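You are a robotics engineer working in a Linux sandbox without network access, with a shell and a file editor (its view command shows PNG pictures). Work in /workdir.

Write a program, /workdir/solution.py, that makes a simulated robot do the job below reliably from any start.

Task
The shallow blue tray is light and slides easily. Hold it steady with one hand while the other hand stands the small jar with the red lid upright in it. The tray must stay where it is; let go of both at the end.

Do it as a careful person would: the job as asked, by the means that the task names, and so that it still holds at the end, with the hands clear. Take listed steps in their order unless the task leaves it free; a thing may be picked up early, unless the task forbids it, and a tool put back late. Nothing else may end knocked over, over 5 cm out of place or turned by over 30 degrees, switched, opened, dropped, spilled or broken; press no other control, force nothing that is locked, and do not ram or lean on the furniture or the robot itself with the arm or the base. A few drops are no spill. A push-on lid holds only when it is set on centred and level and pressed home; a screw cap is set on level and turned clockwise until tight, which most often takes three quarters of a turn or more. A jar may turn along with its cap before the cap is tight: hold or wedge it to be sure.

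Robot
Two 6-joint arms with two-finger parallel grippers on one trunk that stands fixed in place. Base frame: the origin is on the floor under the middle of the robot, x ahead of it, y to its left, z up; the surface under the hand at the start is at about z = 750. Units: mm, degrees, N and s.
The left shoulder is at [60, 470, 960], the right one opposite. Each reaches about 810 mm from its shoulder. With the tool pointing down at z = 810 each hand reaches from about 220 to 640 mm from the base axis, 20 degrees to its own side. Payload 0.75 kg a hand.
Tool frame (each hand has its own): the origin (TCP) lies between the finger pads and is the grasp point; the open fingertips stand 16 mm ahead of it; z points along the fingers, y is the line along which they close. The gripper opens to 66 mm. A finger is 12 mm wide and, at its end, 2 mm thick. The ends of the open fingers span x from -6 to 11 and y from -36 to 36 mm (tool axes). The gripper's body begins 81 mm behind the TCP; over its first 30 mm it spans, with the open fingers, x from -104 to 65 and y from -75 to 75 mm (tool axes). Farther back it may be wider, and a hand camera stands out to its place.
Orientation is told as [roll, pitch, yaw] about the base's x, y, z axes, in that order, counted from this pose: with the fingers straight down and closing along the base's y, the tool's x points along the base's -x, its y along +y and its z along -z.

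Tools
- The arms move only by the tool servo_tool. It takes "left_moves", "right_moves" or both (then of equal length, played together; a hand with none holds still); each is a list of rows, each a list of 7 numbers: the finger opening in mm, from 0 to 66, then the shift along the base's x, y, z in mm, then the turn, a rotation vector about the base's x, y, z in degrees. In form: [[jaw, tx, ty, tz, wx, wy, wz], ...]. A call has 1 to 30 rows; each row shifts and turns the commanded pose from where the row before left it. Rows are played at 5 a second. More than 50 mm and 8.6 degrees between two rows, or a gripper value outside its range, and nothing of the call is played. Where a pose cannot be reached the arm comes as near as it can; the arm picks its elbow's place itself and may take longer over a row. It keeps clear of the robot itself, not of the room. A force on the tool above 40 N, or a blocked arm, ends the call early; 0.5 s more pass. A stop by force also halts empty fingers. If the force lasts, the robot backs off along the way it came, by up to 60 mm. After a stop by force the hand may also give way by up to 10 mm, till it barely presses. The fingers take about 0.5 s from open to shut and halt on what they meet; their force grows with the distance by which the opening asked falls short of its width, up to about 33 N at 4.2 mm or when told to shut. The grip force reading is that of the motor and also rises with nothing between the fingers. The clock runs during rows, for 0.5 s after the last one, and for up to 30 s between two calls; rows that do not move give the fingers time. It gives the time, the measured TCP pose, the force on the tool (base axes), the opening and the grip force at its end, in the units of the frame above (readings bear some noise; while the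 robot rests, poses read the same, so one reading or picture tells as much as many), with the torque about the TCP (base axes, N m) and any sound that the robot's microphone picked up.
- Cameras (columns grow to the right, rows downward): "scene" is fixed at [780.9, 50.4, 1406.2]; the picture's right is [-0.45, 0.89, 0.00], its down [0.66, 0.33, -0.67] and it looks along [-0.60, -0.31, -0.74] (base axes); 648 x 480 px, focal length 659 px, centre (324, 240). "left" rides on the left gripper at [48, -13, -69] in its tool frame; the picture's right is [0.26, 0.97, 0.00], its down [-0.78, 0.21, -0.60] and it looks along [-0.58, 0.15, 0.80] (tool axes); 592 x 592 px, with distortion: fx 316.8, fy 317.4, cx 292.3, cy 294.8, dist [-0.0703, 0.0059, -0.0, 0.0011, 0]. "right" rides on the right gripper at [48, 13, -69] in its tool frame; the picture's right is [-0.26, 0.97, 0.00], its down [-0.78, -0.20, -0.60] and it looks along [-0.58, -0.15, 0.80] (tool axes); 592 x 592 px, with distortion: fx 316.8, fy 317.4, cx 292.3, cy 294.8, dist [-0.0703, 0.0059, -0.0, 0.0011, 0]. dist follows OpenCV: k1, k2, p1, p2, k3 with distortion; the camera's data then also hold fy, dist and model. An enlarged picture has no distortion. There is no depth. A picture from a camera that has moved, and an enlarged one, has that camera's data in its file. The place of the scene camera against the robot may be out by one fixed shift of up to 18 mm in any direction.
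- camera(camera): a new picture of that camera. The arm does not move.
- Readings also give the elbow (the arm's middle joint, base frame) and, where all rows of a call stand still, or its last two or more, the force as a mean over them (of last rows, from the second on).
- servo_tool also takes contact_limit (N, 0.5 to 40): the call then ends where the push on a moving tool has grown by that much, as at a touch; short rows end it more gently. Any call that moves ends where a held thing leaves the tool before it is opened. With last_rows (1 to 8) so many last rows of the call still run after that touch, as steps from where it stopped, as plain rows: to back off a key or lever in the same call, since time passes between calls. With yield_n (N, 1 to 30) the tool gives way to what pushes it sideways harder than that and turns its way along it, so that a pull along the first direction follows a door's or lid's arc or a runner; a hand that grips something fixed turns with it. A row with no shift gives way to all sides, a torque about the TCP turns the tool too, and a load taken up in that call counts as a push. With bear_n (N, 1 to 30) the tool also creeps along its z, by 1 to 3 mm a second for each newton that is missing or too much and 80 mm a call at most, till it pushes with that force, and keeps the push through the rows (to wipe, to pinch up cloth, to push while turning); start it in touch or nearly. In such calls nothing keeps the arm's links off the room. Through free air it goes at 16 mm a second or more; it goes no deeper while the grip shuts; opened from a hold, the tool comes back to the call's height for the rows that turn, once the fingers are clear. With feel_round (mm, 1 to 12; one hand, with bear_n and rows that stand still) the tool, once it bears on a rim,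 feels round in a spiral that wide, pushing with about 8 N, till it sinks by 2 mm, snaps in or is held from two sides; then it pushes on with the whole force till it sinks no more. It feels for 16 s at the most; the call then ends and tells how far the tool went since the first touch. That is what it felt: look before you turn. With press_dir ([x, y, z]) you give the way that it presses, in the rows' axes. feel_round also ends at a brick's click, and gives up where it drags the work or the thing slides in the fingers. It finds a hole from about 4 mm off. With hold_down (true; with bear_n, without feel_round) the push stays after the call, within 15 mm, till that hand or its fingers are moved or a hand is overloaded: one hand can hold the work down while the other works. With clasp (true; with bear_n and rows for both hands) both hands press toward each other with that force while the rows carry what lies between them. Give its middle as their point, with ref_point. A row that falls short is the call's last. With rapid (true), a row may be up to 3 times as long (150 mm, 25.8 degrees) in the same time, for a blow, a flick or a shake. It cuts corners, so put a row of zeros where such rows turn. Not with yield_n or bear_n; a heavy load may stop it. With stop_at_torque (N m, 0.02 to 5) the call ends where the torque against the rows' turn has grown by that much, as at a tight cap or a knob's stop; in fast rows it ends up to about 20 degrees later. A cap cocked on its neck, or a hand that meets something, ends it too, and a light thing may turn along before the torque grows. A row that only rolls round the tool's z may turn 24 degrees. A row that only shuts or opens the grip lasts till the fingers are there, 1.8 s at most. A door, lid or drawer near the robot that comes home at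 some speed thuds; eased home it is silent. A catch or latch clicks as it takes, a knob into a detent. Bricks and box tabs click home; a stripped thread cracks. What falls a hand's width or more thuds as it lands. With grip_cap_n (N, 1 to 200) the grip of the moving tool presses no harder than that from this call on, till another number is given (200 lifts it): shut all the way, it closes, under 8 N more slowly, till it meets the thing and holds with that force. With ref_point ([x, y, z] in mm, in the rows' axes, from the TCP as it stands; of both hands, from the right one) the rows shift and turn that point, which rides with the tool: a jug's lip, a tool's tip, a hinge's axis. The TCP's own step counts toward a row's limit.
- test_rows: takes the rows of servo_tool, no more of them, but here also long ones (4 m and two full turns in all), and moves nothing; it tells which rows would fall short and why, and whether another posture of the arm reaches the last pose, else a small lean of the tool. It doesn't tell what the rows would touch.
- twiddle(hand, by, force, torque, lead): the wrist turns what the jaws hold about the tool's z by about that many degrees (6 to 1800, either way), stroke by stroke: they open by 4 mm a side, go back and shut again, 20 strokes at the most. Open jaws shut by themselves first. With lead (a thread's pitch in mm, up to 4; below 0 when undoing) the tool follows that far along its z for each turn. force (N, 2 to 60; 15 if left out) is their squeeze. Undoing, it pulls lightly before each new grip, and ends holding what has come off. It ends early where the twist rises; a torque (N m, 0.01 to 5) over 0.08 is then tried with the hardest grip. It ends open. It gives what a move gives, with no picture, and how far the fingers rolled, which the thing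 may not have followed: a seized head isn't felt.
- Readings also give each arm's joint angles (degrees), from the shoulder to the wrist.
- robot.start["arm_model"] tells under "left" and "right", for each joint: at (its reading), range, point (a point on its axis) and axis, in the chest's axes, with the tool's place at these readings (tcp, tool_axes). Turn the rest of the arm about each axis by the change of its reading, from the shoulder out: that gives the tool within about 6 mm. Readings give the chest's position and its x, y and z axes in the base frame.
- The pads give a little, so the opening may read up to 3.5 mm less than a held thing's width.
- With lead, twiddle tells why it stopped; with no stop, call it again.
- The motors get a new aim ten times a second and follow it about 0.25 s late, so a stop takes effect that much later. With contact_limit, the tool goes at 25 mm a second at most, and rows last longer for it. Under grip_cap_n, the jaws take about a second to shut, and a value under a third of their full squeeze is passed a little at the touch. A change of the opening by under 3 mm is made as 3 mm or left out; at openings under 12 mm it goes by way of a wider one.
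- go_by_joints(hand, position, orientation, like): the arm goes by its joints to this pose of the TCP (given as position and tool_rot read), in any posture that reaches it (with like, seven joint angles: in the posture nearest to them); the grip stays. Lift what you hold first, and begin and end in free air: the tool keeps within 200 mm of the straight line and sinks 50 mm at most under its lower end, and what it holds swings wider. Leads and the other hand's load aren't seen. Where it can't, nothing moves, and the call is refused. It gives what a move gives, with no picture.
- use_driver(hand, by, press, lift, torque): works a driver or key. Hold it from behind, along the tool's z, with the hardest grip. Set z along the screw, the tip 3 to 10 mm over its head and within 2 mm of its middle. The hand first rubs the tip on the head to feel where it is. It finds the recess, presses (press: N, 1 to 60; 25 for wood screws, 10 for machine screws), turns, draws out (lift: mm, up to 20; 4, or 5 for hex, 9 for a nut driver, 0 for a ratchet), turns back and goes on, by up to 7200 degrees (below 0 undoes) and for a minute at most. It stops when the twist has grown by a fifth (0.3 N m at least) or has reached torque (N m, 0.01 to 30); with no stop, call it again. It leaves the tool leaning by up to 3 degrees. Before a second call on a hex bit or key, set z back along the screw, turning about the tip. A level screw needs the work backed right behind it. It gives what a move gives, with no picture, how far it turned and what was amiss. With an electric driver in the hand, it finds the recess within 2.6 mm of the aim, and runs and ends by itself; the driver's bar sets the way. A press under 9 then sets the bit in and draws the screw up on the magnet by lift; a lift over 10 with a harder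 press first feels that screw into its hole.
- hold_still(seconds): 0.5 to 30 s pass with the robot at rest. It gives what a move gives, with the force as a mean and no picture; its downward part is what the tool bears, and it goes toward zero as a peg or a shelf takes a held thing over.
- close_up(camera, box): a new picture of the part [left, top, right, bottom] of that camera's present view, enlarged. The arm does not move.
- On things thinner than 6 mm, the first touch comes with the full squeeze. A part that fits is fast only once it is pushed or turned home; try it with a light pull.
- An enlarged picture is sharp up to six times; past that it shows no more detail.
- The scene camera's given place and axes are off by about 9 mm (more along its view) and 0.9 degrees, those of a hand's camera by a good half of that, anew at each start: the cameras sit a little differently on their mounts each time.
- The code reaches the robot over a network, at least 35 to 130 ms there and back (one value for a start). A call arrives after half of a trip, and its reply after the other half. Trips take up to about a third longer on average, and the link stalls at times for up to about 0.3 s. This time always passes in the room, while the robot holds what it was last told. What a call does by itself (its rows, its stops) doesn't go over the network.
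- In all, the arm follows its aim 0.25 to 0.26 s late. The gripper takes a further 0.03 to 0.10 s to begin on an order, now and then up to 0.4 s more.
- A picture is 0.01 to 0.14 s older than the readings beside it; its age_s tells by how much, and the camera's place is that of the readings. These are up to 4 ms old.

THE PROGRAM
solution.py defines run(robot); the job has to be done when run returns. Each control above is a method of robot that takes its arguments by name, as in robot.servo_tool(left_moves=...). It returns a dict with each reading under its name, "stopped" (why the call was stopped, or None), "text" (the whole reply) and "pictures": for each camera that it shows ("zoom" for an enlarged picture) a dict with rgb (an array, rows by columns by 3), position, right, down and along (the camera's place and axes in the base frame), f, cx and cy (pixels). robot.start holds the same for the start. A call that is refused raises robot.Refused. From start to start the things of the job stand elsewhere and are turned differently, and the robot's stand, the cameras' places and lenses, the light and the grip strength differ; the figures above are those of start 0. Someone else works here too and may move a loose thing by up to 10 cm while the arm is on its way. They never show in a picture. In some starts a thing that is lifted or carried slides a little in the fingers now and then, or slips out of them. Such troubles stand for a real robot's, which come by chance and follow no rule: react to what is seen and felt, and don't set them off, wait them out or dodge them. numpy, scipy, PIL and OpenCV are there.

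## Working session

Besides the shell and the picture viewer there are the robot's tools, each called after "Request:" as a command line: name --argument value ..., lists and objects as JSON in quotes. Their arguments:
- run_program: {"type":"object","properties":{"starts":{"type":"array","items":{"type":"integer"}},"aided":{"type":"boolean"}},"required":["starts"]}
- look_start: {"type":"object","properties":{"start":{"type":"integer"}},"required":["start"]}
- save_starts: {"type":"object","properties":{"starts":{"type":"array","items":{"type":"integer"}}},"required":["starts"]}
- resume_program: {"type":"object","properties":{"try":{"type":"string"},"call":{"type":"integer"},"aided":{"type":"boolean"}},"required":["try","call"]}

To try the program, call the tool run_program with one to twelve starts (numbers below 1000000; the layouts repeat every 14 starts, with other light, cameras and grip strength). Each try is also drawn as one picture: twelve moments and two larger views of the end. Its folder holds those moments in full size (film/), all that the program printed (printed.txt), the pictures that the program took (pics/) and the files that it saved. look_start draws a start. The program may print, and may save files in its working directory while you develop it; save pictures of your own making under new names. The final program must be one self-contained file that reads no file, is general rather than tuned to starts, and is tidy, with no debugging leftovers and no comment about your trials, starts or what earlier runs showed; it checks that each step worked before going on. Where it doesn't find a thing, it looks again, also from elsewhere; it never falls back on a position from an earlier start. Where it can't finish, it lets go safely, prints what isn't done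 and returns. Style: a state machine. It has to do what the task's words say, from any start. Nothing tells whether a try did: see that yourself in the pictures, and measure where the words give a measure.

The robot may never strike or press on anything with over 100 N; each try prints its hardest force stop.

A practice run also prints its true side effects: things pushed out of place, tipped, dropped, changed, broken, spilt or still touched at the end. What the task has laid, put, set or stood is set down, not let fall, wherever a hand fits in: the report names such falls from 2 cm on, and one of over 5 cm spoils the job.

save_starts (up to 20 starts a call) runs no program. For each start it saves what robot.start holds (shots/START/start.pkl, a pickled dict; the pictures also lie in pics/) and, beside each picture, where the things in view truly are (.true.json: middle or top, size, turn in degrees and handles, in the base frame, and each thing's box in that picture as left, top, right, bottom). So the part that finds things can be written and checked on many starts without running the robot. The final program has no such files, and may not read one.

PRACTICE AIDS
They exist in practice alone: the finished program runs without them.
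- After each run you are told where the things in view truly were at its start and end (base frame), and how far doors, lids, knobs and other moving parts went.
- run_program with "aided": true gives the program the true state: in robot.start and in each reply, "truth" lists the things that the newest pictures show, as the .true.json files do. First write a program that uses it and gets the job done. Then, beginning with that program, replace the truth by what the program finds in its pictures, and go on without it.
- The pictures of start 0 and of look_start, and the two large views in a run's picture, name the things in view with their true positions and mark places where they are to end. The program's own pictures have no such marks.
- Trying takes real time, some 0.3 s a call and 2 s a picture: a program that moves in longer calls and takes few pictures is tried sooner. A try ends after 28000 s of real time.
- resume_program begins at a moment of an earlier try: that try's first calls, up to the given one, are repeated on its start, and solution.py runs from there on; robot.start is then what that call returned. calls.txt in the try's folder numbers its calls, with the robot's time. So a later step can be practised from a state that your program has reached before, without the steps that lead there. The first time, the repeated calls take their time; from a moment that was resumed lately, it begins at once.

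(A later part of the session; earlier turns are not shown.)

```bash
cd /workdir; ls; ls dev runs; wc -l dev/*.py; cat dev/p1.py
```

```text
dev
pics
runs
shots
solution.py
start0
dev:
build.sh
draw.py
fingerfit.py
fingerfit2.py
fingers.pkl
hook.py
m_left.png
m_right.png
m_scene.png
mont.py
p1.py
p2.py
p3.py
t.png
t1.py
t2.png
t2.py
t3.py
t4.py

runs:
002_start8
003_start1
003_start2
003_start3
004_start0
004_start9
005_start9
   10 dev/draw.py
   54 dev/fingerfit.py
   61 dev/fingerfit2.py
   45 dev/hook.py
    9 dev/mont.py
  391 dev/p1.py
  261 dev/p2.py
  345 dev/p3.py
   24 dev/t1.py
   24 dev/t2.py
   24 dev/t3.py
   20 dev/t4.py
 1268 total
"""Stand the red-lidded jar in the blue tray while the other hand holds the tray.

One hand pinches a wall of the tray, the other carries the jar by its body.  The
hands lean apart so that both fit over the tray.  The arms' readings are only roughly
true, so every grip is aimed with the hand's own camera, whose place on the hand is
found from the fingertips that it sees.  Units are mm, degrees and N; a pose is a
4 x 4 matrix in the base frame.
"""
import itertools
from dataclasses import dataclass
from enum import Enum, auto

import cv2
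import numpy as np
from scipy.ndimage import map_coordinates
from scipy.spatial.distance import cdist
from scipy.spatial.transform import Rotation

# The things.  The origin of each lies under its middle, on its foot.
TABLE_Z = 750.0
TRAY_HALF = np.array([65.0, 45.0])
TRAY_HEIGHT = 34.0
TRAY_WALL = 2.0
JAR_RADIUS = 23.0
JAR_HEIGHT = 58.0
LID_RADIUS = 22.4
LID_HEIGHT = 11.0

# The robot.
JAW_OPEN = 66.0
FINGERTIP_Z = 16.0
UP = np.array([0.0, 0.0, 1.0])


# ---------------------------------------------------------------- geometry

def pose(position=(0, 0, 0), axes=np.eye(3)):
    result = np.eye(4)
    result[:3, :3], result[:3, 3] = axes, position
    return result


def turn(vector):
    return Rotation.from_rotvec(vector, degrees=True).as_matrix()


def turn_between(start, end):
    return Rotation.from_matrix(end[:3, :3] @ start[:3, :3].T).as_rotvec(degrees=True)


def apply(frame, points):
    return np.asarray(points) @ frame[:3, :3].T + frame[:3, 3]


def inverse(frame):
    return pose(-frame[:3, 3] @ frame[:3, :3], frame[:3, :3].T)


def shifted(frame, shift):
    return pose(frame[:3, 3] + shift, frame[:3, :3])


def unit(vectors):
    return vectors / np.maximum(np.linalg.norm(vectors, axis=-1, keepdims=True), 1e-9)


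def on_table(place, yaw=0.0):
    return pose([place[0], place[1], TABLE_Z], turn([0, 0, yaw]))


def yaw_of(frame):
    return np.degrees(np.arctan2(frame[1, 0], frame[0, 0]))


def angle_between(a, b):
    return np.degrees(np.arccos(np.clip(np.sum(unit(a) * unit(b), axis=-1), -1, 1)))


def wrapped(angle, period=360.0):
    return (angle + period / 2) % period - period / 2


def apart(a, b):
    """Level distance between two poses."""
    return np.linalg.norm(a[:2, 3] - b[:2, 3])


class Solid:
    """A convex body between two rings of corners."""

    def __init__(self, lower, upper):
        lower, upper = np.array(lower, float), np.array(upper, float)
        count = len(lower)
        ring, following = np.arange(count), np.roll(np.arange(count), -1)
        self.middle = np.r_[lower, upper].mean(axis=0)
        self.radius = np.linalg.norm(np.r_[lower, upper] - self.middle, axis=1).max()
        anchors = np.r_[lower, lower[:1], upper[:1]]
        normals = unit(np.r_[np.cross(lower[following] - lower, upper - lower), [UP, UP]])
        self.normals = normals * np.sign(np.sum(normals * (anchors - self.middle), 1))[:, None]
        self.offsets = np.sum(self.normals * anchors, axis=1)
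        self.starts = np.r_[lower, upper, lower]
        self.ends = np.r_[lower[following], upper[following], upper]
        self.sides = np.c_[np.r_[ring, ring, ring],
                           np.r_[[count] * count, [count + 1] * count, np.roll(ring, 1)]]

    def outline(self, eye):
        """The edges that bound the body as seen from eye, and their planes' outward normals."""
        facing = self.normals @ eye > self.offsets
        chosen = facing[self.sides[:, 0]] != facing[self.sides[:, 1]]
        starts, ends = self.starts[chosen] - eye, self.ends[chosen] - eye
        planes = unit(np.cross(starts, ends))
        return starts, ends, planes * -np.sign(planes @ (self.middle - eye))[:, None]

    def beyond(self, frame, eye, rays):
        """The angle (radians) by which each ray passes the body; below zero it hits."""
        planes = self.outline(apply(inverse(frame), eye))[2]
        return np.max(rays @ frame[:3, :3] @ planes.T, axis=1, initial=-1.0)


def rectangle(x0, x1, y0, y1, z):
    return [[x0, y0, z], [x1, y0, z], [x1, y1, z], [x0, y1, z]]


def circle(radius, z):
    angles = np.linspace(0, 2 * np.pi, 36, endpoint=False)
    return np.c_[radius * np.cos(angles), radius * np.sin(angles), np.full(len(angles), z)]


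TRAY = Solid(*(rectangle(-TRAY_HALF[0], TRAY_HALF[0], -TRAY_HALF[1], TRAY_HALF[1], z)
               for z in (0, TRAY_HEIGHT)))
JAR = Solid(circle(JAR_RADIUS, 0), circle(JAR_RADIUS, JAR_HEIGHT))
LID = Solid(circle(LID_RADIUS, JAR_HEIGHT - LID_HEIGHT), circle(LID_RADIUS, JAR_HEIGHT - 0.5))


def finger_solids(opening):
    """Both fingers in the tool frame, slightly oversize."""
    half = opening / 2
    return [Solid(rectangle(-2, 9.3, side * (half - 0.6), side * (half + 2.6), FINGERTIP_Z + 0.5),
                  rectangle(-25, 26, side * (half + 5), side * (half + 30), -48))
            for side in (1, -1)]


def finger_edges(opening):
    """Points on the fingers' outline in the tool frame, and directions that lead off it."""
    half = opening / 2
    back = np.array([8.64, half + 1.9, FINGERTIP_Z]) \
        + np.linspace(2, 24, 12)[:, None] * [0.208, 0.43, -1]
    tip = np.array([8.64, half, FINGERTIP_Z]) + np.linspace(2, 8, 5)[:, None] * [-1, 0, 0]
    front = np.array([-1.15, half, FINGERTIP_Z]) \
        + np.linspace(2, 45, 14)[:, None] * [-0.352, 0.097, -1]
    points = np.r_[back, tip, front]
    along = np.concatenate([np.gradient(edge, axis=0) for edge in (back, -tip, -front)])
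    return np.r_[points, points * [1, -1, 1]], np.r_[along, -along * [1, -1, 1]]


# ---------------------------------------------------------------- seeing

class View:
    """A picture, its camera's pose, and the known bodies that hide parts of it."""

    def __init__(self, picture, camera=None):
        self.rgb = cv2.GaussianBlur(np.asarray(picture["rgb"], np.float32), (0, 0), 0.8)
        self.camera = camera_pose(picture) if camera is None else camera
        self.eye = self.camera[:3, 3]
        self.focal = picture["f"]
        self.matrix = np.array([[picture["f"], 0, picture["cx"] - 0.5],
                                [0, picture.get("fy", picture["f"]), picture["cy"] - 0.5],
                                [0, 0, 1]])
        self.distortion = np.array(picture.get("dist", np.zeros(5)), float)
        self.covers = []
        # How far the given pose may be out: a tilt about the pivot, and in height.
        self.pivot, self.tilt_doubt, self.height_doubt = self.eye, 0.5, 10.0

    def pixels(self, points):
        local = apply(inverse(self.camera), points)
        x, y = (local[..., axis] / np.maximum(local[..., 2], 1.0) for axis in (0, 1))
        k1, k2, p1, p2, k3 = self.distortion
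        r2 = x * x + y * y
        gain = 1 + r2 * (k1 + r2 * (k2 + r2 * k3))
        bent = np.stack([x * gain + 2 * p1 * x * y + p2 * (r2 + 2 * x * x),
                         y * gain + p1 * (r2 + 2 * y * y) + 2 * p2 * x * y], axis=-1)
        return bent * np.diag(self.matrix)[:2] + self.matrix[:2, 2]

    def rays(self, pixels):
        flat = cv2.undistortPoints(np.array(pixels, float).reshape(-1, 1, 2),
                                   self.matrix, self.distortion)[:, 0]
        return unit(np.c_[flat, np.ones(len(flat))]) @ self.camera[:3, :3].T

    def meet_level(self, ray, z):
        return self.eye + ray * (z - self.eye[2]) / min(ray[2], -0.02)

    def covered(self, rays):
        hidden = np.zeros(len(rays), bool)
        for solid, frame in self.covers:
            hidden |= solid.beyond(frame, self.eye, rays) < 3 / self.focal
        return hidden


def camera_pose(picture):
    axes = np.c_[picture["right"], picture["down"], picture["along"]]
    return pose(picture["position"], Rotation.from_matrix(axes).as_matrix())


def sample(image, pixels):
    return map_coordinates(image, [pixels[..., 1], pixels[..., 0]], order=1, mode="nearest")


def steepest_rise(image, pixels, normals, reach):
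    """Where the image rises fastest along each normal, and by how much."""
    track = pixels[:, None] + np.arange(-reach, reach + 0.1, 0.25)[:, None] * normals[:, None]
    rise = sample(image, track + normals[:, None]) - sample(image, track - normals[:, None])
    return track[np.arange(len(pixels)), rise.argmax(axis=1)], rise.max(axis=1)


def find_mount(picture, opening, nominal):
    """The hand camera's pose in the tool frame, and the share of the fingers' outline found."""
    view = View(picture, nominal)
    light = view.rgb.max(axis=2)
    points, along = finger_edges(opening)

    def outline(error):
        view.camera = pose(nominal[:3, 3] + error[:3], turn(error[3:]) @ nominal[:3, :3])
        pixels = view.pixels(points)
        return pixels, unit(view.pixels(points + 0.1 * along) - pixels)[:, ::-1] * [1, -1]

    shifts = np.array(list(itertools.product(np.arange(-18, 18.1, 1.2), repeat=3)))
    normals = outline(np.zeros(6))[1]
    pixels, shade = view.pixels(points - shifts[:, None]), np.log(light + 60)
    contrast = sample(shade, pixels + 4 * normals) - sample(shade, pixels - 4 * normals)
    error = np.r_[shifts[np.clip(contrast, -0.6, 0.6).mean(axis=1).argmax()], 0, 0, 0]
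    firmness = np.diag(0.5 / np.array([5, 5, 5, 0.35, 0.35, 0.35]))
    for reach in (10, 8, 6, 4, 3, 3):
        pixels, normals = outline(error)
        edge, rise = steepest_rise(light, pixels, normals, reach)
        miss = np.sum((edge - pixels) * normals, axis=1)
        weight = np.clip(rise / 15, 0, 1) / np.hypot(1, miss / (reach / 5))
        slope = np.transpose([np.sum((outline(error + nudge)[0] - pixels) * normals, axis=1)
                              for nudge in np.eye(6) * 0.01]) / 0.01
        error += np.linalg.lstsq(np.r_[slope * weight[:, None], firmness],
                                 np.r_[miss * weight, -firmness @ error], rcond=None)[0]
    outline(error)
    return view.camera, np.mean((np.abs(miss) < 1.2) & (rise > 4))


@dataclass
class Patch:
    """A patch of one colour, as rays in the base frame."""
    mask: np.ndarray
    inside: np.ndarray
    border: np.ndarray
    outward: np.ndarray


def colour_patches(view, colour):
    red, green, blue = np.moveaxis(view.rgb, 2, 0)
    own, other = (blue, red) if colour == "blue" else (red, np.maximum(green, blue))
    excess = own - other
    purity = excess / (own + other + 30)
    mask = ((purity > 0.16) | (excess > 55)) & (excess > 14)
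    mask = cv2.morphologyEx(mask.astype(np.uint8), cv2.MORPH_OPEN, np.ones((3, 3), np.uint8))
    mask = cv2.morphologyEx(mask, cv2.MORPH_CLOSE, np.ones((7, 7), np.uint8))
    limit = np.array(mask.shape[::-1]) - 4
    for contour in cv2.findContours(mask, cv2.RETR_EXTERNAL, cv2.CHAIN_APPROX_NONE)[0]:
        if cv2.contourArea(contour) < 120:
            continue
        filled = cv2.drawContours(np.zeros_like(mask), [contour], 0, 1, -1) > 0
        if np.percentile(excess[filled], 90) < 40:
            continue
        line = contour[:, 0].astype(float)
        tangents = unit(np.roll(line, -4, axis=0) - np.roll(line, 4, axis=0))
        stride = len(line) // 300 + 1
        line, normals = line[::stride], (tangents[:, ::-1] * [-1, 1])[::stride]
        line = steepest_rise(-excess, line, normals, 3)[0]
        border = view.rays(line)
        ahead = view.rays(line + normals[:, ::-1] * [1, -1])
        usable = np.all((line > 3) & (line < limit), axis=1) & ~view.covered(border)
        if usable.sum() < 20:
            continue
        inside = np.argwhere(filled)[:, ::-1]
        yield Patch(filled, view.rays(inside[::len(inside) // 400 + 1]),
                    border[usable], unit(np.cross(border, ahead))[usable])


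@dataclass
class Sighting:
    """A body's pose, and how well the picture bears it out."""
    frame: np.ndarray
    matched: float      # share of the patch's border that lies on the body's outline
    filled: float       # share of the body's uncovered image that the patch fills
    contained: float    # share of the patch that lies within the body's image
    doubt: float        # spread of the position, mm

    @property
    def quality(self):
        return self.matched * self.filled * self.contained


def fit_outline(view, patch, solid, guess, tilt_doubt):
    """Move the body from the guess until its outline lies on the patch's border."""
    frame, moved = guess, np.zeros(6)
    home = apply(guess, solid.middle)
    lever = np.cross(np.eye(3), home - view.pivot) * np.radians(1)
    lever[2] = 0
    # An error in the camera's tilt also raises or lowers what it sees.
    spread = np.diag([40, 40, view.height_doubt, tilt_doubt, tilt_doubt, 30]) ** 2.0
    swing = np.c_[lever, np.diag([1, 1, 0])] * view.tilt_doubt
    firmness = np.linalg.inv(spread + swing.T @ swing)
    size = view.focal * solid.radius / max(np.linalg.norm(home - view.eye), solid.radius)
    for tolerance in np.r_[np.geomspace(max(size / 3, 4), 1, 9), 1, 1]:
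        axes = frame[:3, :3]
        starts, ends, planes = (part @ axes.T
                                for part in solid.outline(apply(inverse(frame), view.eye)))
        if len(planes) == 0:
            return None
        agrees = patch.outward @ planes.T > 0.85
        gaps = np.where(agrees, patch.border @ planes.T, -1.0)
        edge = gaps.argmax(axis=1)
        miss = gaps.max(axis=1) * view.focal
        start, span, normal = starts[edge], (ends - starts)[edge], planes[edge]
        across = np.cross(patch.border, normal)
        share = -np.sum(start * across, axis=1) / (np.sum(span * across, axis=1) + 1e-9)
        point = start + np.clip(share, 0, 1)[:, None] * span
        middle = apply(frame, solid.middle)
        slope = np.c_[normal, np.radians(np.cross(point + view.eye - middle, normal))]
        slope *= (view.focal / np.linalg.norm(point, axis=1))[:, None]
        weight = agrees.any(axis=1) / (1 + (miss / tolerance) ** 2) ** 2 / (3 * tolerance ** 2)
        certainty = slope.T @ (slope * weight[:, None]) + firmness
        step = np.linalg.solve(certainty, slope.T @ (weight * miss) - firmness @ moved)
        moved += step
        frame = pose(middle + step[:3], turn(step[3:])) @ shifted(frame, -middle)
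    if solid is not TRAY:
        moved[5] = 0
    if moved @ firmness @ moved > 25:
        return None
    stride = int(np.clip(size / 10, 3, 8))
    grid = np.mgrid[0:patch.mask.shape[1]:stride, 0:patch.mask.shape[0]:stride].reshape(2, -1).T
    rays = view.rays(grid)
    hits = solid.beyond(frame, view.eye, rays) < -1 / view.focal
    expected = grid[hits][~view.covered(rays[hits])]
    if len(expected) < 10:
        return None
    return Sighting(frame, np.mean(np.abs(miss) < 1.5),
                    patch.mask[expected[:, 1], expected[:, 0]].mean(),
                    np.mean(solid.beyond(frame, view.eye, patch.inside) < 3 / view.focal),
                    np.sqrt(np.trace(np.linalg.inv(certainty)[:3, :3])))


def in_work_area(point):
    return 150 < point[0] < 760 and abs(point[1]) < 600


def best_sighting(sightings, least):
    good = [s for s in sightings if s and s.quality > least and s.doubt < 12]
    return max(good, key=lambda s: s.quality, default=None)


def find_tray(view, expected=None):
    sightings = []
    for patch in colour_patches(view, "blue"):
        centre = unit(patch.inside.mean(axis=0))
        place = view.meet_level(centre, TABLE_Z + TRAY_HEIGHT / 2)
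        width = np.radians(angle_between(patch.inside, centre).max()) \
            * np.linalg.norm(place - view.eye)
        if width < 35:
            continue
        if expected is not None:
            sightings.append(fit_outline(view, patch, TRAY, expected, 0.3))
            if best_sighting(sightings, 0.7):
                break
        if in_work_area(place):
            sightings += [fit_outline(view, patch, TRAY, on_table(place, yaw), 0.3)
                          for yaw in range(0, 180, 30)]
    seen = best_sighting(sightings, 0.42)
    if seen and expected is not None and seen.frame[:3, 0] @ expected[:3, 0] < 0:
        seen.frame = seen.frame @ pose(axes=turn([0, 0, 180]))
    return seen


def find_jar(view, colour="red", expected=None):
    """An upright jar, by its lid."""
    sightings = []
    for patch in colour_patches(view, colour):
        centre = unit(patch.inside.mean(axis=0))
        place = view.meet_level(centre, TABLE_Z + LID.middle[2])
        if expected is not None \
                and angle_between(apply(expected, LID.middle) - view.eye, centre) < 25:
            sightings.append(fit_outline(view, patch, LID, expected, 2.0))
        if in_work_area(place):
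            sightings.append(fit_outline(view, patch, LID, on_table(place), 0.5))
    return best_sighting(sightings, 0.5)
```

```bash
cd /workdir; cat dev/p2.py
```

```text
# ---------------------------------------------------------------- planning

FINGERS_DOWN = np.diag([-1.0, 1.0, -1.0])
UPPER_ARM, FOREARM, HAND_LENGTH = 305.8, 300.0, 199.8
PINCH_POINT = np.array([3.7, 0.0, 14.0])    # tool frame: the spot that pinches the tray's wall
PINCH_HEIGHT = 19.0
GRIP_POINT = np.array([3.0, 0.0, 3.0])      # tool frame: the spot on the jar's axis
GRIP_HEIGHT = 38.0
JAW_OFF_WALL = 16.0
JAW_OFF_JAR = 62.0
CROSSING_HEIGHT = TRAY_HEIGHT + 11.0
HOLD_LEANS = (-30, -20, -10, 0, 10, 20, 30, 38, 45)
CARRY_LEANS = (-25, -15, 0, 10, 20, 30, 38, 45, 50, 55)


def tool_axes(yaw, lean, roll=0.0):
    """The fingers point toward the heading yaw, lean degrees up from straight down."""
    angles = np.stack(np.broadcast_arrays(yaw, roll, np.negative(lean)), axis=-1)
    return Rotation.from_euler("ZXY", angles, degrees=True).as_matrix() @ FINGERS_DOWN


def tool_pose(spot, place, yaw, lean):
    """The tool's pose that brings its spot to place."""
    axes = tool_axes(yaw, lean)
    return pose(place - axes @ spot, axes)


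def strain(value, easy, limit):
    """A cost that grows from 0 at easy to 1 at limit, and forbids what lies beyond."""
    share = np.maximum((value - easy) / (limit - easy), 0)
    return np.where(share > 1, np.inf, share ** 2)


class Arm:
    """The shape of one arm.  Its methods take a stack of tool poses."""

    FINGER_BALLS = np.array([[3.7, 1, 11, 5], [3, 5, -2, 9], [2, 9, -18, 14],
                             [0, 14, -42, 23], [0, 16, -66, 22]])
    BODY_BALLS = np.array(
        [[x, y, -94, 18] for x in (-13, 13) for y in (-60, -30, 0, 30, 60)]
        + [[x, y, z, 19] for x, z in ((-96, -110), (-78, -119)) for y in (-10, 10)]
        + [[-48, 0, -122, 20], [0, 0, -128, 30], [0, 0, -165, 35], [0, 0, -200, 42]])
    TIPS = 4    # so many balls, the first ones, make up the fingers' ends

    def __init__(self, side, shoulder):
        self.side, self.shoulder = side, shoulder
        self.outward = 1 if side == "left" else -1

    def joints(self, tools):
        """The places of the elbow and the wrist, and the normal of the arm's plane."""
        wrist = tools[:, :3, 3] - HAND_LENGTH * tools[:, :3, 2]
        line = unit(wrist - self.shoulder)
        span = np.linalg.norm(wrist - self.shoulder, axis=1, keepdims=True)
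        normal = unit(np.cross(UP, line))
        along = (span ** 2 + UPPER_ARM ** 2 - FOREARM ** 2) / (2 * span)
        rise = np.sqrt(np.maximum(UPPER_ARM ** 2 - along ** 2, 0))
        return self.shoulder + along * line + rise * np.cross(line, normal), wrist, normal

    def effort(self, tools):
        """The cost of nearing a joint's limit, full stretch or a straight wrist."""
        elbow, wrist, normal = self.joints(tools)
        forearm, fingers = unit(wrist - elbow), tools[:, :3, 2]
        hinge = np.cross(forearm, fingers)
        bend = angle_between(forearm, fingers)
        return (2 * strain(np.linalg.norm(wrist - self.shoulder, axis=1), 555, 597)
                + strain(angle_between(elbow - self.shoulder, UP), 74, 80.5)
                + strain(bend, 32, 13) + strain(bend, 105, 122)
                + strain(angle_between(hinge, normal), 90, 150)
                + strain(angle_between(hinge, tools[:, :3, 1]), 115, 162))

    def balls(self, tools, opening):
        """Balls (x, y, z, radius) that fill the hand and the forearm."""
        fingers = self.FINGER_BALLS + [0, opening / 2, 0, 0]
        local = np.r_[np.stack([fingers, fingers * [1, -1, 1, 1]], axis=1).reshape(-1, 4),
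                      [[54, -14 * self.outward, -78, 13]], self.BODY_BALLS]
        centres = local[:, :3] @ tools[:, :3, :3].transpose(0, 2, 1) + tools[:, None, :3, 3]
        elbow, wrist, _ = self.joints(tools)
        shares = np.array([0.2, 0.4])[:, None]
        centres = np.concatenate([centres, wrist[:, None] + shares * (elbow - wrist)[:, None]], 1)
        radii = np.broadcast_to(np.r_[local[:, 3], 42, 38], centres.shape[:2])
        return np.dstack([centres, radii])

    def path(self, start, goal, shares):
        """Poses on a way that moves the wrist straight and doesn't overwind it."""
        ends = np.array([start, goal])
        wrists = self.joints(ends)[1]
        angles = Rotation.from_matrix(ends[:, :3, :3] @ FINGERS_DOWN).as_euler("ZXY", degrees=True)
        headings = np.degrees(np.arctan2(*(wrists - self.shoulder).T[1::-1]))
        angles[:, 0] = headings + wrapped(angles[:, 0] - headings)
        if np.linalg.norm(turn_between(start, goal)) < 30:
            angles[1, 0] = angles[0, 0] + wrapped(angles[1, 0] - angles[0, 0])
        blend = np.c_[1 - shares, shares]
        yaw, roll, pitch = (blend @ angles).T
        return np.array([pose(wrist + HAND_LENGTH * axes[:, 2], axes)
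                         for wrist, axes in zip(blend @ wrists, tool_axes(yaw, -pitch, roll))])


def gap_to_balls(balls, others):
    gaps = cdist(balls[..., :3].reshape(-1, 3), others[:, :3]) - others[:, 3]
    return (gaps.min(axis=1).reshape(balls.shape[:2]) - balls[..., 3]).min(axis=1)


def gap_to_tray(balls, tray):
    local = apply(inverse(tray), balls[..., :3])
    over = np.dstack([np.abs(local[..., :2]) - TRAY_HALF, local[..., 2] - TRAY_HEIGHT])
    return (np.linalg.norm(np.maximum(over, 0), axis=2) - balls[..., 3]).min(axis=1)


def gap_to_jar(balls, jar):
    local = apply(inverse(jar), balls[..., :3]) - JAR.middle
    over = np.dstack([np.linalg.norm(local[..., :2], axis=2) - JAR_RADIUS,
                      np.abs(local[..., 2]) - JAR_HEIGHT / 2])
    return (np.linalg.norm(np.maximum(over, 0), axis=2) - balls[..., 3]).min(axis=1)


def jar_balls(jars):
    centres = jars[:, None, :3, 3] + np.array([[12], [29], [48]]) * jars[:, None, :3, 2]
    return np.dstack([centres, np.full(centres.shape[:2], JAR_RADIUS + 1)])


def crowding(balls, target, bystanders):
    """The cost of nearing the table, other jars, or whatever stands behind the target."""
    body = balls[:, 2 * len(Arm.FINGER_BALLS):]
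    height = body[..., 2] - body[..., 3] - TABLE_Z
    behind = body[..., 0] + body[..., 3] - max(target[0, 3], 430)
    cost = strain(height.min(axis=1), 35, 10)
    cost += strain(np.minimum(behind - 70, 100 - height).max(axis=1), 0, 30)
    for jar in bystanders:
        cost += 2 * strain(gap_to_jar(balls, jar), 35, 3)
    return cost


def wall_pinches():
    """Tool poses in the tray's frame that pinch a wall, leaning along it, with their costs."""
    pinches, costs = [], []
    for axis, offsets in ((0, (-28, 0, 28)), (1, (-8, 8))):
        for offset, wall, flip, lean in itertools.product(offsets, (1, -1), (0, 180), HOLD_LEANS):
            place = np.array([0, 0, PINCH_HEIGHT])
            place[axis], place[1 - axis] = offset, wall * (TRAY_HALF[1 - axis] - TRAY_WALL / 2)
            pinches.append(tool_pose(PINCH_POINT, place, 90 * axis + flip, lean))
            costs.append(0.5 * strain(abs(lean - 5), 20, 41))
    return np.array(pinches), np.array(costs)


def jar_seats():
    """Poses of the jar in the tray's frame, with costs that favour room to the walls."""
    places = list(itertools.product((-30, -22, -11, 0, 11, 22, 30), (-10, -5, 0, 5, 10)))
    spins = [turn([0, 0, yaw]) for yaw in range(0, 360, 10)]
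    seats = np.array([pose([x, y, TRAY_WALL], spin) for x, y in places for spin in spins])
    room = TRAY_HALF - TRAY_WALL - JAR_RADIUS - np.abs(seats[:, :2, 3])
    return seats, 1.2 * strain(room, 21, 9).sum(axis=1) + 0.1 * np.abs(seats[:, 0, 3]) / 30


@dataclass
class Options:
    """Poses of the jar at one end of its way, the balls of hand and jar there, and costs."""
    jars: np.ndarray
    balls: np.ndarray
    costs: np.ndarray

    def __post_init__(self):
        possible = np.isfinite(self.costs)
        self.jars, self.balls, self.costs = (
            part[possible] for part in (self.jars, self.balls, self.costs))

    def beside(self, holder_balls):
        """The costs with the other hand in place."""
        if len(self.jars) == 0:
            return self.costs
        fingers = 2 * len(Arm.FINGER_BALLS)
        return (self.costs
                + 2 * strain(gap_to_balls(self.balls[:, fingers:], holder_balls), 42, 10)
                + strain(gap_to_balls(self.balls[:, :fingers], holder_balls), 28, 6)
                + strain(gap_to_balls(jar_balls(self.jars), holder_balls), 22, 2))


def seat_options(arm, grip, tray, bystanders):
    """Ways to stand the jar in the tray; grip is the tool's pose in the jar's frame."""
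    seats, costs = jar_seats()
    jars = tray @ seats
    balls = arm.balls(jars @ grip, JAW_OFF_JAR)
    tips = np.abs(apply(inverse(tray), balls[:, :2, :3])[..., :2])
    costs += strain((TRAY_HALF - TRAY_WALL - tips).min(axis=(1, 2)), 16, 4)
    costs += strain(gap_to_tray(balls[:, 6:], tray), 12, -1)
    return Options(jars, balls, costs + arm.effort(jars @ grip) + crowding(balls, tray, bystanders))


def pick_options(arm, grip, jar, tray, bystanders):
    """Ways to take an upright jar."""
    jars = jar @ np.array([pose(axes=turn([0, 0, yaw])) for yaw in range(0, 360, 10)])
    balls = arm.balls(jars @ grip, JAW_OPEN)
    costs = arm.effort(jars @ grip) + crowding(balls, jar, bystanders)
    return Options(jars, balls, costs + strain(gap_to_tray(balls, tray), 20, -3))


@dataclass
class Carry:
    """The tool's pose in the jar's frame, and the jar's pose when taken and when set down."""
    grip: np.ndarray
    pick: np.ndarray
    seat: np.ndarray
    cost: float


def carry_options(arm, jar, tray, bystanders):
    options = []
    for lean in CARRY_LEANS:
        grip = tool_pose(GRIP_POINT, GRIP_HEIGHT * UP, 0, lean)
        picks = pick_options(arm, grip, jar, tray, bystanders)
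        picks.costs += 0.6 * strain(abs(lean - 10), 15, 46)
        seats = seat_options(arm, grip, tray, bystanders)
        if len(picks.jars) and len(seats.jars):
            options.append((grip, picks, seats))
    return options


def plan_carry(arm, options, holder_balls, bystanders):
    """The best way to carry the jar past the holding hand, or None."""
    ranked = []
    for grip, picks, seats in options:
        pick_costs, seat_costs = picks.beside(holder_balls), seats.beside(holder_balls)
        swing = angle_between(picks.jars[:, None, :3, 1], seats.jars[None, :, :3, 1])
        costs = pick_costs[:, None] + seat_costs + 0.3 * (swing / 90) ** 2
        for p, s in enumerate(costs.argmin(axis=1)):
            ranked.append(Carry(grip, picks.jars[p], seats.jars[s], costs[p, s]))
    best = None
    for carry in sorted(ranked, key=lambda carry: carry.cost)[:30]:
        if carry.cost >= (best.cost if best else np.inf):
            break
        ends = (shifted(jar @ carry.grip, 30 * UP) for jar in (carry.pick, carry.seat))
        way = arm.path(*ends, np.linspace(0.1, 0.9, 9))
        balls = arm.balls(way, 2 * JAR_RADIUS)
        carry.cost += np.mean(arm.effort(way) + strain(gap_to_balls(balls, holder_balls), 25, 3)
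                              + sum(strain(gap_to_jar(balls, jar), 25, 3) for jar in bystanders))
        if carry.cost < (best.cost if best else np.inf):
            best = carry
    return best


def plan_hold(holder, carrier, tray, jar, bystanders):
    """The pinch, in the tray's frame, that leaves the best way to carry the jar, or None."""
    pinches, costs = wall_pinches()
    tools = tray @ pinches
    spread = holder.balls(tools, JAW_OPEN)
    costs += holder.effort(tools) + crowding(spread, tray, [jar, *bystanders])
    costs += strain(gap_to_tray(spread[:, 2 * len(Arm.FINGER_BALLS):], tray), 20, 5)
    balls = holder.balls(tools, JAW_OFF_WALL)
    options = carry_options(carrier, jar, tray, bystanders)
    hoped = costs.copy()
    for index in np.flatnonzero(np.isfinite(costs)):
        hoped[index] += min((picks.beside(balls[index]).min() + seats.beside(balls[index]).min()
                             for _, picks, seats in options), default=np.inf)
    best, least = None, np.inf
    for index in np.argsort(hoped)[:12]:
        if hoped[index] < least:
            carry = plan_carry(carrier, options, balls[index], bystanders)
            if carry and costs[index] + carry.cost < least:
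                best, least = pinches[index], costs[index] + carry.cost
    return best
```

```bash
cd /workdir; cat dev/p3.py; cat dev/hook.py dev/draw.py dev/build.sh dev/mont.py
```

```text
# ---------------------------------------------------------------- moving

class Trouble(Exception):
    """A step didn't work."""


class Hand:
    """One arm's readings, moves and camera."""

    def __init__(self, robot, side):
        self.robot, self.side = robot, side
        start = robot.start
        chest = pose(start["chest position"], np.transpose(start["chest axes"]))
        self.arm = Arm(side, apply(chest, start["arm_model"][side]["point"][1]))
        self.jaw = JAW_OPEN
        self.read(start)
        self.nominal_mount = inverse(self.tool) @ camera_pose(start["pictures"][side])
        self.mount = self.nominal_mount

    def read(self, reply):
        tilt = Rotation.from_euler("xyz", reply[f"{self.side}_tool_rot"], degrees=True)
        self.tool = pose(reply[f"{self.side}_position"], tilt.as_matrix() @ FINGERS_DOWN)
        self.opening = reply[f"{self.side}_gripper_width"]
        self.squeeze = reply[f"{self.side}_grasp_force"]

    def play(self, steps, **options):
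        """Play shifts and turns, then let the arm come to rest."""
        rows = [[self.jaw, *map(float, step)] for step in [*steps, np.zeros(6)]]
        for first in range(0, len(rows), 30):
            reply = self.robot.servo_tool(**{f"{self.side}_moves": rows[first:first + 30]},
                                          **options)
            self.read(reply)
            if reply["stopped"]:
                raise Trouble(f"the {self.side} hand was stopped: {reply['stopped']}")

    def go(self, goal, pace=30.0):
        """Move by what the readings lack of the goal, at pace mm a row."""
        distance = np.linalg.norm(goal[:3, 3] - self.tool[:3, 3])
        rough = self.arm.path(self.tool, goal, np.linspace(0, 1, 9))
        swing = sum(np.linalg.norm(turn_between(a, b)) for a, b in zip(rough, rough[1:]))
        count = int(np.ceil(max(distance / pace, swing / min(6.0, pace / 3), 1)))
        shares = np.linspace(0, 1, count + 1)
        way = self.arm.path(self.tool, goal, shares - np.sin(2 * np.pi * shares) / 20)
        self.play([np.r_[b[:3, 3] - a[:3, 3], turn_between(a, b)] for a, b in zip(way, way[1:])])

    def settle(self, goal, within=(3, 3, 3), degrees=1.5, tries=4):
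        """Nudge until the readings lie so near the goal: along the heading, across it and up."""
        across = unit(goal[:3, 1] * [1, 1, 0])
        axes = np.array([np.cross(across, UP), across, UP])
        for _ in range(tries):
            shift, swing = goal[:3, 3] - self.tool[:3, 3], turn_between(self.tool, goal)
            if np.all(np.abs(axes @ shift) < within) and np.linalg.norm(swing) < degrees:
                break
            self.play([0.8 * np.r_[shift, swing] / 2] * 2)

    def reach(self, goal, pace=30.0, **closeness):
        self.go(goal, pace)
        if np.linalg.norm(goal[:3, 3] - self.tool[:3, 3]) > 35 \
                or np.linalg.norm(turn_between(self.tool, goal)) > 15:
            raise Trouble(f"the {self.side} hand fell short")
        self.settle(goal, **closeness)

    def rise(self, height, pace=15.0):
        self.go(shifted(self.tool, height * UP), pace)

    def set_jaw(self, opening):
        self.jaw = opening
        self.play([np.zeros(6)])

    def standby(self, lean=62.0):
        return pose([440, 230 * self.arm.outward, 1080], tool_axes(0, lean))

    def balls(self):
        return self.arm.balls(self.tool[None], max(self.opening, JAW_OFF_WALL))[0]

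    def fingers(self, tool=None):
        return [(solid, self.tool if tool is None else tool)
                for solid in finger_solids(self.opening)]

    def picture(self):
        picture = self.robot.camera(camera=self.side)["pictures"][self.side]
        self.tool = camera_pose(picture) @ inverse(self.nominal_mount)
        return picture

    def view(self, picture=None):
        picture = picture or self.picture()
        view = View(picture, self.tool @ self.mount)
        view.covers = self.fingers()
        view.pivot, view.tilt_doubt = self.tool[:3, 3], 3.0
        return view

    def calibrate(self):
        """Find the camera's mount with the fingers held up against the room."""
        for lean in (62, 76, 48):
            self.go(self.standby(lean))
            mount, found = find_mount(self.picture(), self.opening, self.nominal_mount)
            note("mount", self.side, mount[:3, 3] - self.nominal_mount[:3, 3], found)
            if found > 0.7:
                self.mount = mount
                return
        raise Trouble(f"the {self.side} camera doesn't make out its fingers")


def levelled(view, frame):
    """Where a thing seen by a tilted camera stands on the table."""
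    axis = np.cross(frame[:3, 2], UP)
    upright = pose(view.pivot, turn(unit(axis) * angle_between(frame[:3, 2], UP))) \
        @ shifted(frame, -view.pivot)
    return on_table(upright[:3, 3], yaw_of(upright))


# ---------------------------------------------------------------- the job

class State(Enum):
    PREPARE = auto()
    SEARCH = auto()
    REACH_TRAY = auto()
    HOLD_TRAY = auto()
    REACH_JAR = auto()
    GRASP_JAR = auto()
    CARRY_JAR = auto()
    SET_JAR_DOWN = auto()
    RELEASE_JAR = auto()
    RELEASE_TRAY = auto()
    CHECK = auto()
    GIVE_UP = auto()
    END = auto()


class Job:
    """The state machine.  Each state's method checks its step and names the next state."""

    def __init__(self, robot):
        self.robot = robot
        self.holder, self.carrier = Hand(robot, "left"), Hand(robot, "right")
        self.tray = self.jar = None
        self.bystanders = []

    def run(self):
        state, visits = State.PREPARE, {}
        while state is not State.END:
            visits[state] = visits.get(state, 0) + 1
            note("STATE", state.name)
            if visits[state] > 4:
                state = State.GIVE_UP
            try:
                state = getattr(self, state.name.lower())()
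            except (Trouble, self.robot.Refused) as trouble:
                print(trouble)
                state = State.GIVE_UP if state is not State.GIVE_UP else State.END

    def scene_view(self):
        return View(self.robot.camera(camera="scene")["pictures"]["scene"])

    def survey(self, views):
        def merged(sightings):
            seen = [(view, s) for view, s in zip(views, sightings) if s]
            if not seen:
                return None
            frames = [levelled(view, s.frame) for view, s in seen]
            weights = np.array([s.quality / (64 + s.doubt ** 2) for _, s in seen])
            best = frames[weights.argmax()]
            weights *= [apart(frame, best) < 50 for frame in frames]
            place = np.average([frame[:3, 3] for frame in frames], axis=0, weights=weights)
            turns = [wrapped(yaw_of(frame) - yaw_of(best), 180) for frame in frames]
            return on_table(place, yaw_of(best) + np.average(turns, weights=weights))

        tray = merged([find_tray(view) for view in views])
        jar = merged([find_jar(view) for view in views])
        other = merged([find_jar(view, "blue") for view in views])
        if other is not None:
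            self.bystanders = [other]
        return tray, jar

    def prepare(self):
        pictures = self.robot.start["pictures"]
        hands = (self.holder, self.carrier)
        first_poses = [hand.tool for hand in hands]
        for hand in hands:
            hand.calibrate()
        views = [self.scene_view()]
        for hand, first in zip(hands, first_poses):
            now, hand.tool = hand.tool, first
            views.append(hand.view(pictures[hand.side]))
            hand.tool = now
        self.tray, self.jar = self.survey(views)
        note("survey", self.tray[:3, 3], yaw_of(self.tray), self.jar[:3, 3], [b[:3, 3] for b in self.bystanders])
        return State.REACH_TRAY

    def see_tray(self, hand, expected, covers=()):
        view = hand.view()
        view.covers += covers
        seen = find_tray(view, expected)
        show(view, TRAY, seen, expected)
        if seen is None:
            raise Trouble("the tray isn't in sight")
        return seen.frame, view

    def see_jar(self, hand, expected):
        view = hand.view()
        seen = find_jar(view, expected=expected)
        show(view, LID, seen, expected)
        if seen is None:
            raise Trouble("the jar isn't in sight")
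        return seen.frame, view

    def reach_tray(self):
        hand = self.holder
        self.pinch = plan_hold(hand.arm, self.carrier.arm, self.tray, self.jar, self.bystanders)
        if self.pinch is None:
            raise Trouble("no plan")
        hand.reach(shifted(self.tray @ self.pinch, 90 * UP), within=(10, 10, 10), degrees=5)
        self.aim, view = self.see_tray(hand, self.tray)
        return State.HOLD_TRAY

    def hold_tray(self):
        hand = self.holder
        tray = self.aim
        hand.reach(tray @ shifted(self.pinch, 40 * UP), 20)
        tray, view = self.see_tray(hand, tray)
        hand.reach(tray @ self.pinch, 10, within=(3, 1.5, 3))
        for _ in range(4):
            tray, view = self.see_tray(hand, tray)
            goal = tray @ self.pinch
            miss = (apply(goal, PINCH_POINT) - apply(hand.tool, PINCH_POINT))
            skew = angle_between(goal[:3, 1], hand.tool[:3, 1])
            note("pinch miss", miss @ goal[:3, 1], miss[2], skew)
            if abs(miss @ goal[:3, 1]) < 1.0 and abs(miss[2]) < 5 and skew < 1:
                break
            hand.settle(goal, (4, 0.7, 3), 0.8, tries=5)
        hand.set_jaw(0)
        tray2, view = tray, hand.view()
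        show(view, TRAY, find_tray(view, tray), tray)
        note("held", hand.opening, hand.squeeze)
        self.tray = levelled(view, tray)
        self.pinch = inverse(tray) @ hand.tool
        return State.REACH_JAR

    def holder_balls(self, tray):
        return self.holder.arm.balls((tray @ self.pinch)[None], JAW_OFF_WALL)[0]

    def reach_jar(self):
        hand = self.carrier
        options = carry_options(hand.arm, self.jar, self.tray, self.bystanders)
        self.carry = plan_carry(hand.arm, options, self.holder_balls(self.tray), self.bystanders)
        if self.carry is None:
            raise Trouble("no plan")
        hand.reach(shifted(self.carry.pick @ self.carry.grip, 100 * UP), within=(10, 10, 10), degrees=5)
        self.aim, view = self.see_jar(hand, self.carry.pick)
        if apart(self.aim, self.jar) > 25:
            self.jar = on_table(self.aim[:3, 3])
            return State.REACH_JAR
        return State.GRASP_JAR

    def grasp_jar(self):
        hand, grip = self.carrier, self.carry.grip

        def upright(jar):
            return pose(apply(jar, LID.middle) - LID.middle, self.carry.pick[:3, :3])

        jar = upright(self.aim)
        hand.reach(shifted(jar @ grip, 50 * UP), 20)
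        jar = upright(self.see_jar(hand, jar)[0])
        hand.settle(shifted(jar @ grip, 50 * UP), (4, 2.5, 8))
        hand.reach(jar @ grip, 12)
        for _ in range(3):
            jar = upright(self.see_jar(hand, jar)[0])
            goal = jar @ grip
            miss = (goal[:3, 3] - hand.tool[:3, 3]) @ jar[:3, :3]
            note("grip miss", miss)
            if np.all(np.abs(miss) < 3):
                break
            hand.settle(goal, (2, 2, 2))
        hand.set_jaw(0)
        note("gripped", hand.opening, hand.squeeze)
        self.grip = inverse(jar) @ hand.tool
        return State.CARRY_JAR

    def see_load(self):
        hand = self.carrier
        jar, view = self.see_jar(hand, hand.tool @ inverse(self.grip))
        self.grip = inverse(jar) @ hand.tool
        note("grip", apply(self.grip, GRIP_POINT), jar[:3, 2], hand.opening, hand.squeeze)
        return jar, view

    def carry_jar(self):
        hand = self.carrier
        hand.reach(shifted(hand.tool, CROSSING_HEIGHT * UP), 12, within=(8, 8, 3), degrees=3)
        self.see_load()
        seat = inverse(self.tray) @ self.carry.seat
        above = shifted(seat, (CROSSING_HEIGHT - TRAY_WALL) * UP)
        hand.reach(self.tray @ above @ self.grip, 18)
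        tray = self.tray
        for _ in range(2):
            jar, view = self.see_load()
            view.covers += [(JAR, jar)] + self.holder.fingers(tray @ self.pinch)
            seen = find_tray(view, tray)
            show(view, TRAY, seen, tray)
            tray = seen.frame
            note("jar over tray", (inverse(tray) @ jar)[:3, 3], seat[:3, 3])
            hand.settle(tray @ above @ self.grip)
        self.aim, self.seat = tray, seat
        return State.SET_JAR_DOWN

    def set_jar_down(self):
        hand, tray = self.carrier, self.aim
        hand.reach(tray @ shifted(self.seat, 10 * UP) @ self.grip, 8)
        jar, view = self.see_load()
        view.covers += [(JAR, jar)] + self.holder.fingers(tray @ self.pinch)
        show(view, TRAY, find_tray(view, tray), tray)
        for _ in range(7):
            hand.rise(-3)
            note("down", (inverse(tray) @ hand.tool @ inverse(self.grip))[:3, 3])
        jar, view = self.see_load()
        view.covers += [(JAR, jar)] + self.holder.fingers(tray @ self.pinch)
        show(view, TRAY, find_tray(view, tray), tray)
        return State.RELEASE_JAR

    def release_jar(self):
        hand = self.carrier
        hand.set_jaw(JAW_OFF_JAR)
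        hand.rise(80)
        jar, view = self.see_jar(hand, self.aim @ self.seat)
        view.covers += [(JAR, jar)] + self.holder.fingers(self.aim @ self.pinch)
        show(view, TRAY, find_tray(view, self.aim), self.aim)
        hand.go(hand.standby())
        return State.RELEASE_TRAY

    def release_tray(self):
        hand = self.holder
        hand.set_jaw(JAW_OFF_WALL)
        hand.rise(90)
        hand.set_jaw(JAW_OPEN)
        jar, view = self.see_jar(hand, self.tray @ self.seat)
        view.covers += [(JAR, jar)]
        show(view, TRAY, find_tray(view, self.tray), self.tray)
        return State.END

    def give_up(self):
        return State.END


def run(robot):
    Job(robot).run()


import pickle, time, traceback
np.set_printoptions(precision=2, suppress=True, linewidth=200)
_notes, _shots, _log = [], [], []
def note(*a):
    _notes.append(' '.join(('%.2f' % x) if isinstance(x, float) else str(x) for x in a))
def show(view, solid, seen, expected=None):
    if not _shots or _shots[-1][0] is not view:
        _shots.append((view, (255 * (view.rgb[..., ::-1] / 255) ** .75).astype(np.uint8).copy()))
        cv2.putText(_shots[-1][1], str(len(_log)), (5, 30), 0, 1, (0, 255, 255), 2)
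    img = _shots[-1][1]
    name = 'tray' if solid is TRAY else 'jar'
    if expected is not None: draw_solid(img, view, solid, expected, (255, 0, 255))
    for s, f in view.covers: draw_solid(img, view, s, f, (0, 255, 255))
    if seen:
        draw_solid(img, view, solid, seen.frame, (0, 255, 0))
        e = expected if expected is not None else seen.frame
        note('   see', len(_log), name, seen.frame[:3, 3], 'd', apply(seen.frame, solid.middle) - apply(e, solid.middle), turn_between(e, seen.frame), 'q', float(seen.matched), float(seen.filled), float(seen.contained), float(seen.doubt))
    else: note('   see', len(_log), name, None)
class _Rec:
    def __init__(self, robot): self._r = robot; self.start = robot.start; self.Refused = robot.Refused
    def __getattr__(self, name):
        def call(**k):
            r = getattr(self._r, name)(**k); _log.append((name, k, r))
            if name == 'servo_tool':
                for s in ('left', 'right'):
                    if s + '_moves' in k:
                        m = np.array(k[s + '_moves'])
                        note('      mv', len(_log), 't', r['time'], s[0], len(m), m[-1, 0], m[:, 1:].sum(0).round(1), '->', r[s + '_position'], r[s + '_tool_rot'], 'w', r[s + '_gripper_width'], 'F', r[s + '_wrist_force'], r['stopped'] or '', r.get('sound', ''))
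            for t in (r.get('truth') or []) if name == 'camera' else []:
                if isinstance(t, dict) and t['name'] in ('blue motor tray', 'M3 parts jar') and 'centre' in t: note('      true', t['name'], t['centre'], t['yaw'], t['tilt'])
            return r
        return call
_run = run
def run(robot):
    try: _run(_Rec(robot))
    except Exception:
        note(traceback.format_exc()); raise
    finally:
        open('notes.txt', 'w').write('\n'.join(_notes) + '\n')
        pickle.dump((robot.start, _log), open('log.pkl', 'wb'))
        ims = [cv2.resize(i, (592, 592)) for _, i in _shots]
        ims += [np.zeros((592, 592, 3), np.uint8)] * (-len(ims) % 5)
        if ims: cv2.imwrite('fits.jpg', cv2.resize(np.vstack([np.hstack(ims[i:i + 5]) for i in range(0, len(ims), 5)]), None, fx=.67, fy=.67, interpolation=cv2.INTER_AREA))
def draw_solid(img,v,solid,frame,col):
    a,b,_=solid.outline(apply(inverse(frame),v.eye))
    for s,e in zip(a,b):
        n=max(2,int(np.linalg.norm(e-s)/3))
        P=v.eye+(s+np.linspace(0,1,n)[:,None]*(e-s))@frame[:3,:3].T
        L=apply(inverse(v.camera),P);P=P[L[:,2]>0.5*np.linalg.norm(L,axis=1)]
        if len(P): dots(img,v.pixels(P),col)
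def dots(img,U,col,r=12):
    for u in U:
        if np.all(np.abs(u)<2000): cv2.circle(img,tuple(int(round(a*8)) for a in u),r,col,-1,cv2.LINE_AA,3)
#!/bin/bash
cd /workdir; cat dev/p1.py dev/p2.py dev/p3.py dev/draw.py dev/hook.py $@ > solution.py; python3 -c "import solution"
import sys,cv2,numpy as np
def mont(ims,cols,w=None):
    h0=max(i.shape[0] for i in ims); w0=max(i.shape[1] for i in ims)
    rows=(len(ims)+cols-1)//cols
    M=np.zeros((rows*h0,cols*w0,3),np.uint8)
    for k,i in enumerate(ims):
        M[k//cols*h0:k//cols*h0+i.shape[0],k%cols*w0:k%cols*w0+i.shape[1]]=i
    if w: M=cv2.resize(M,(w,int(M.shape[0]*w/M.shape[1])),interpolation=cv2.INTER_AREA)
    return M
```

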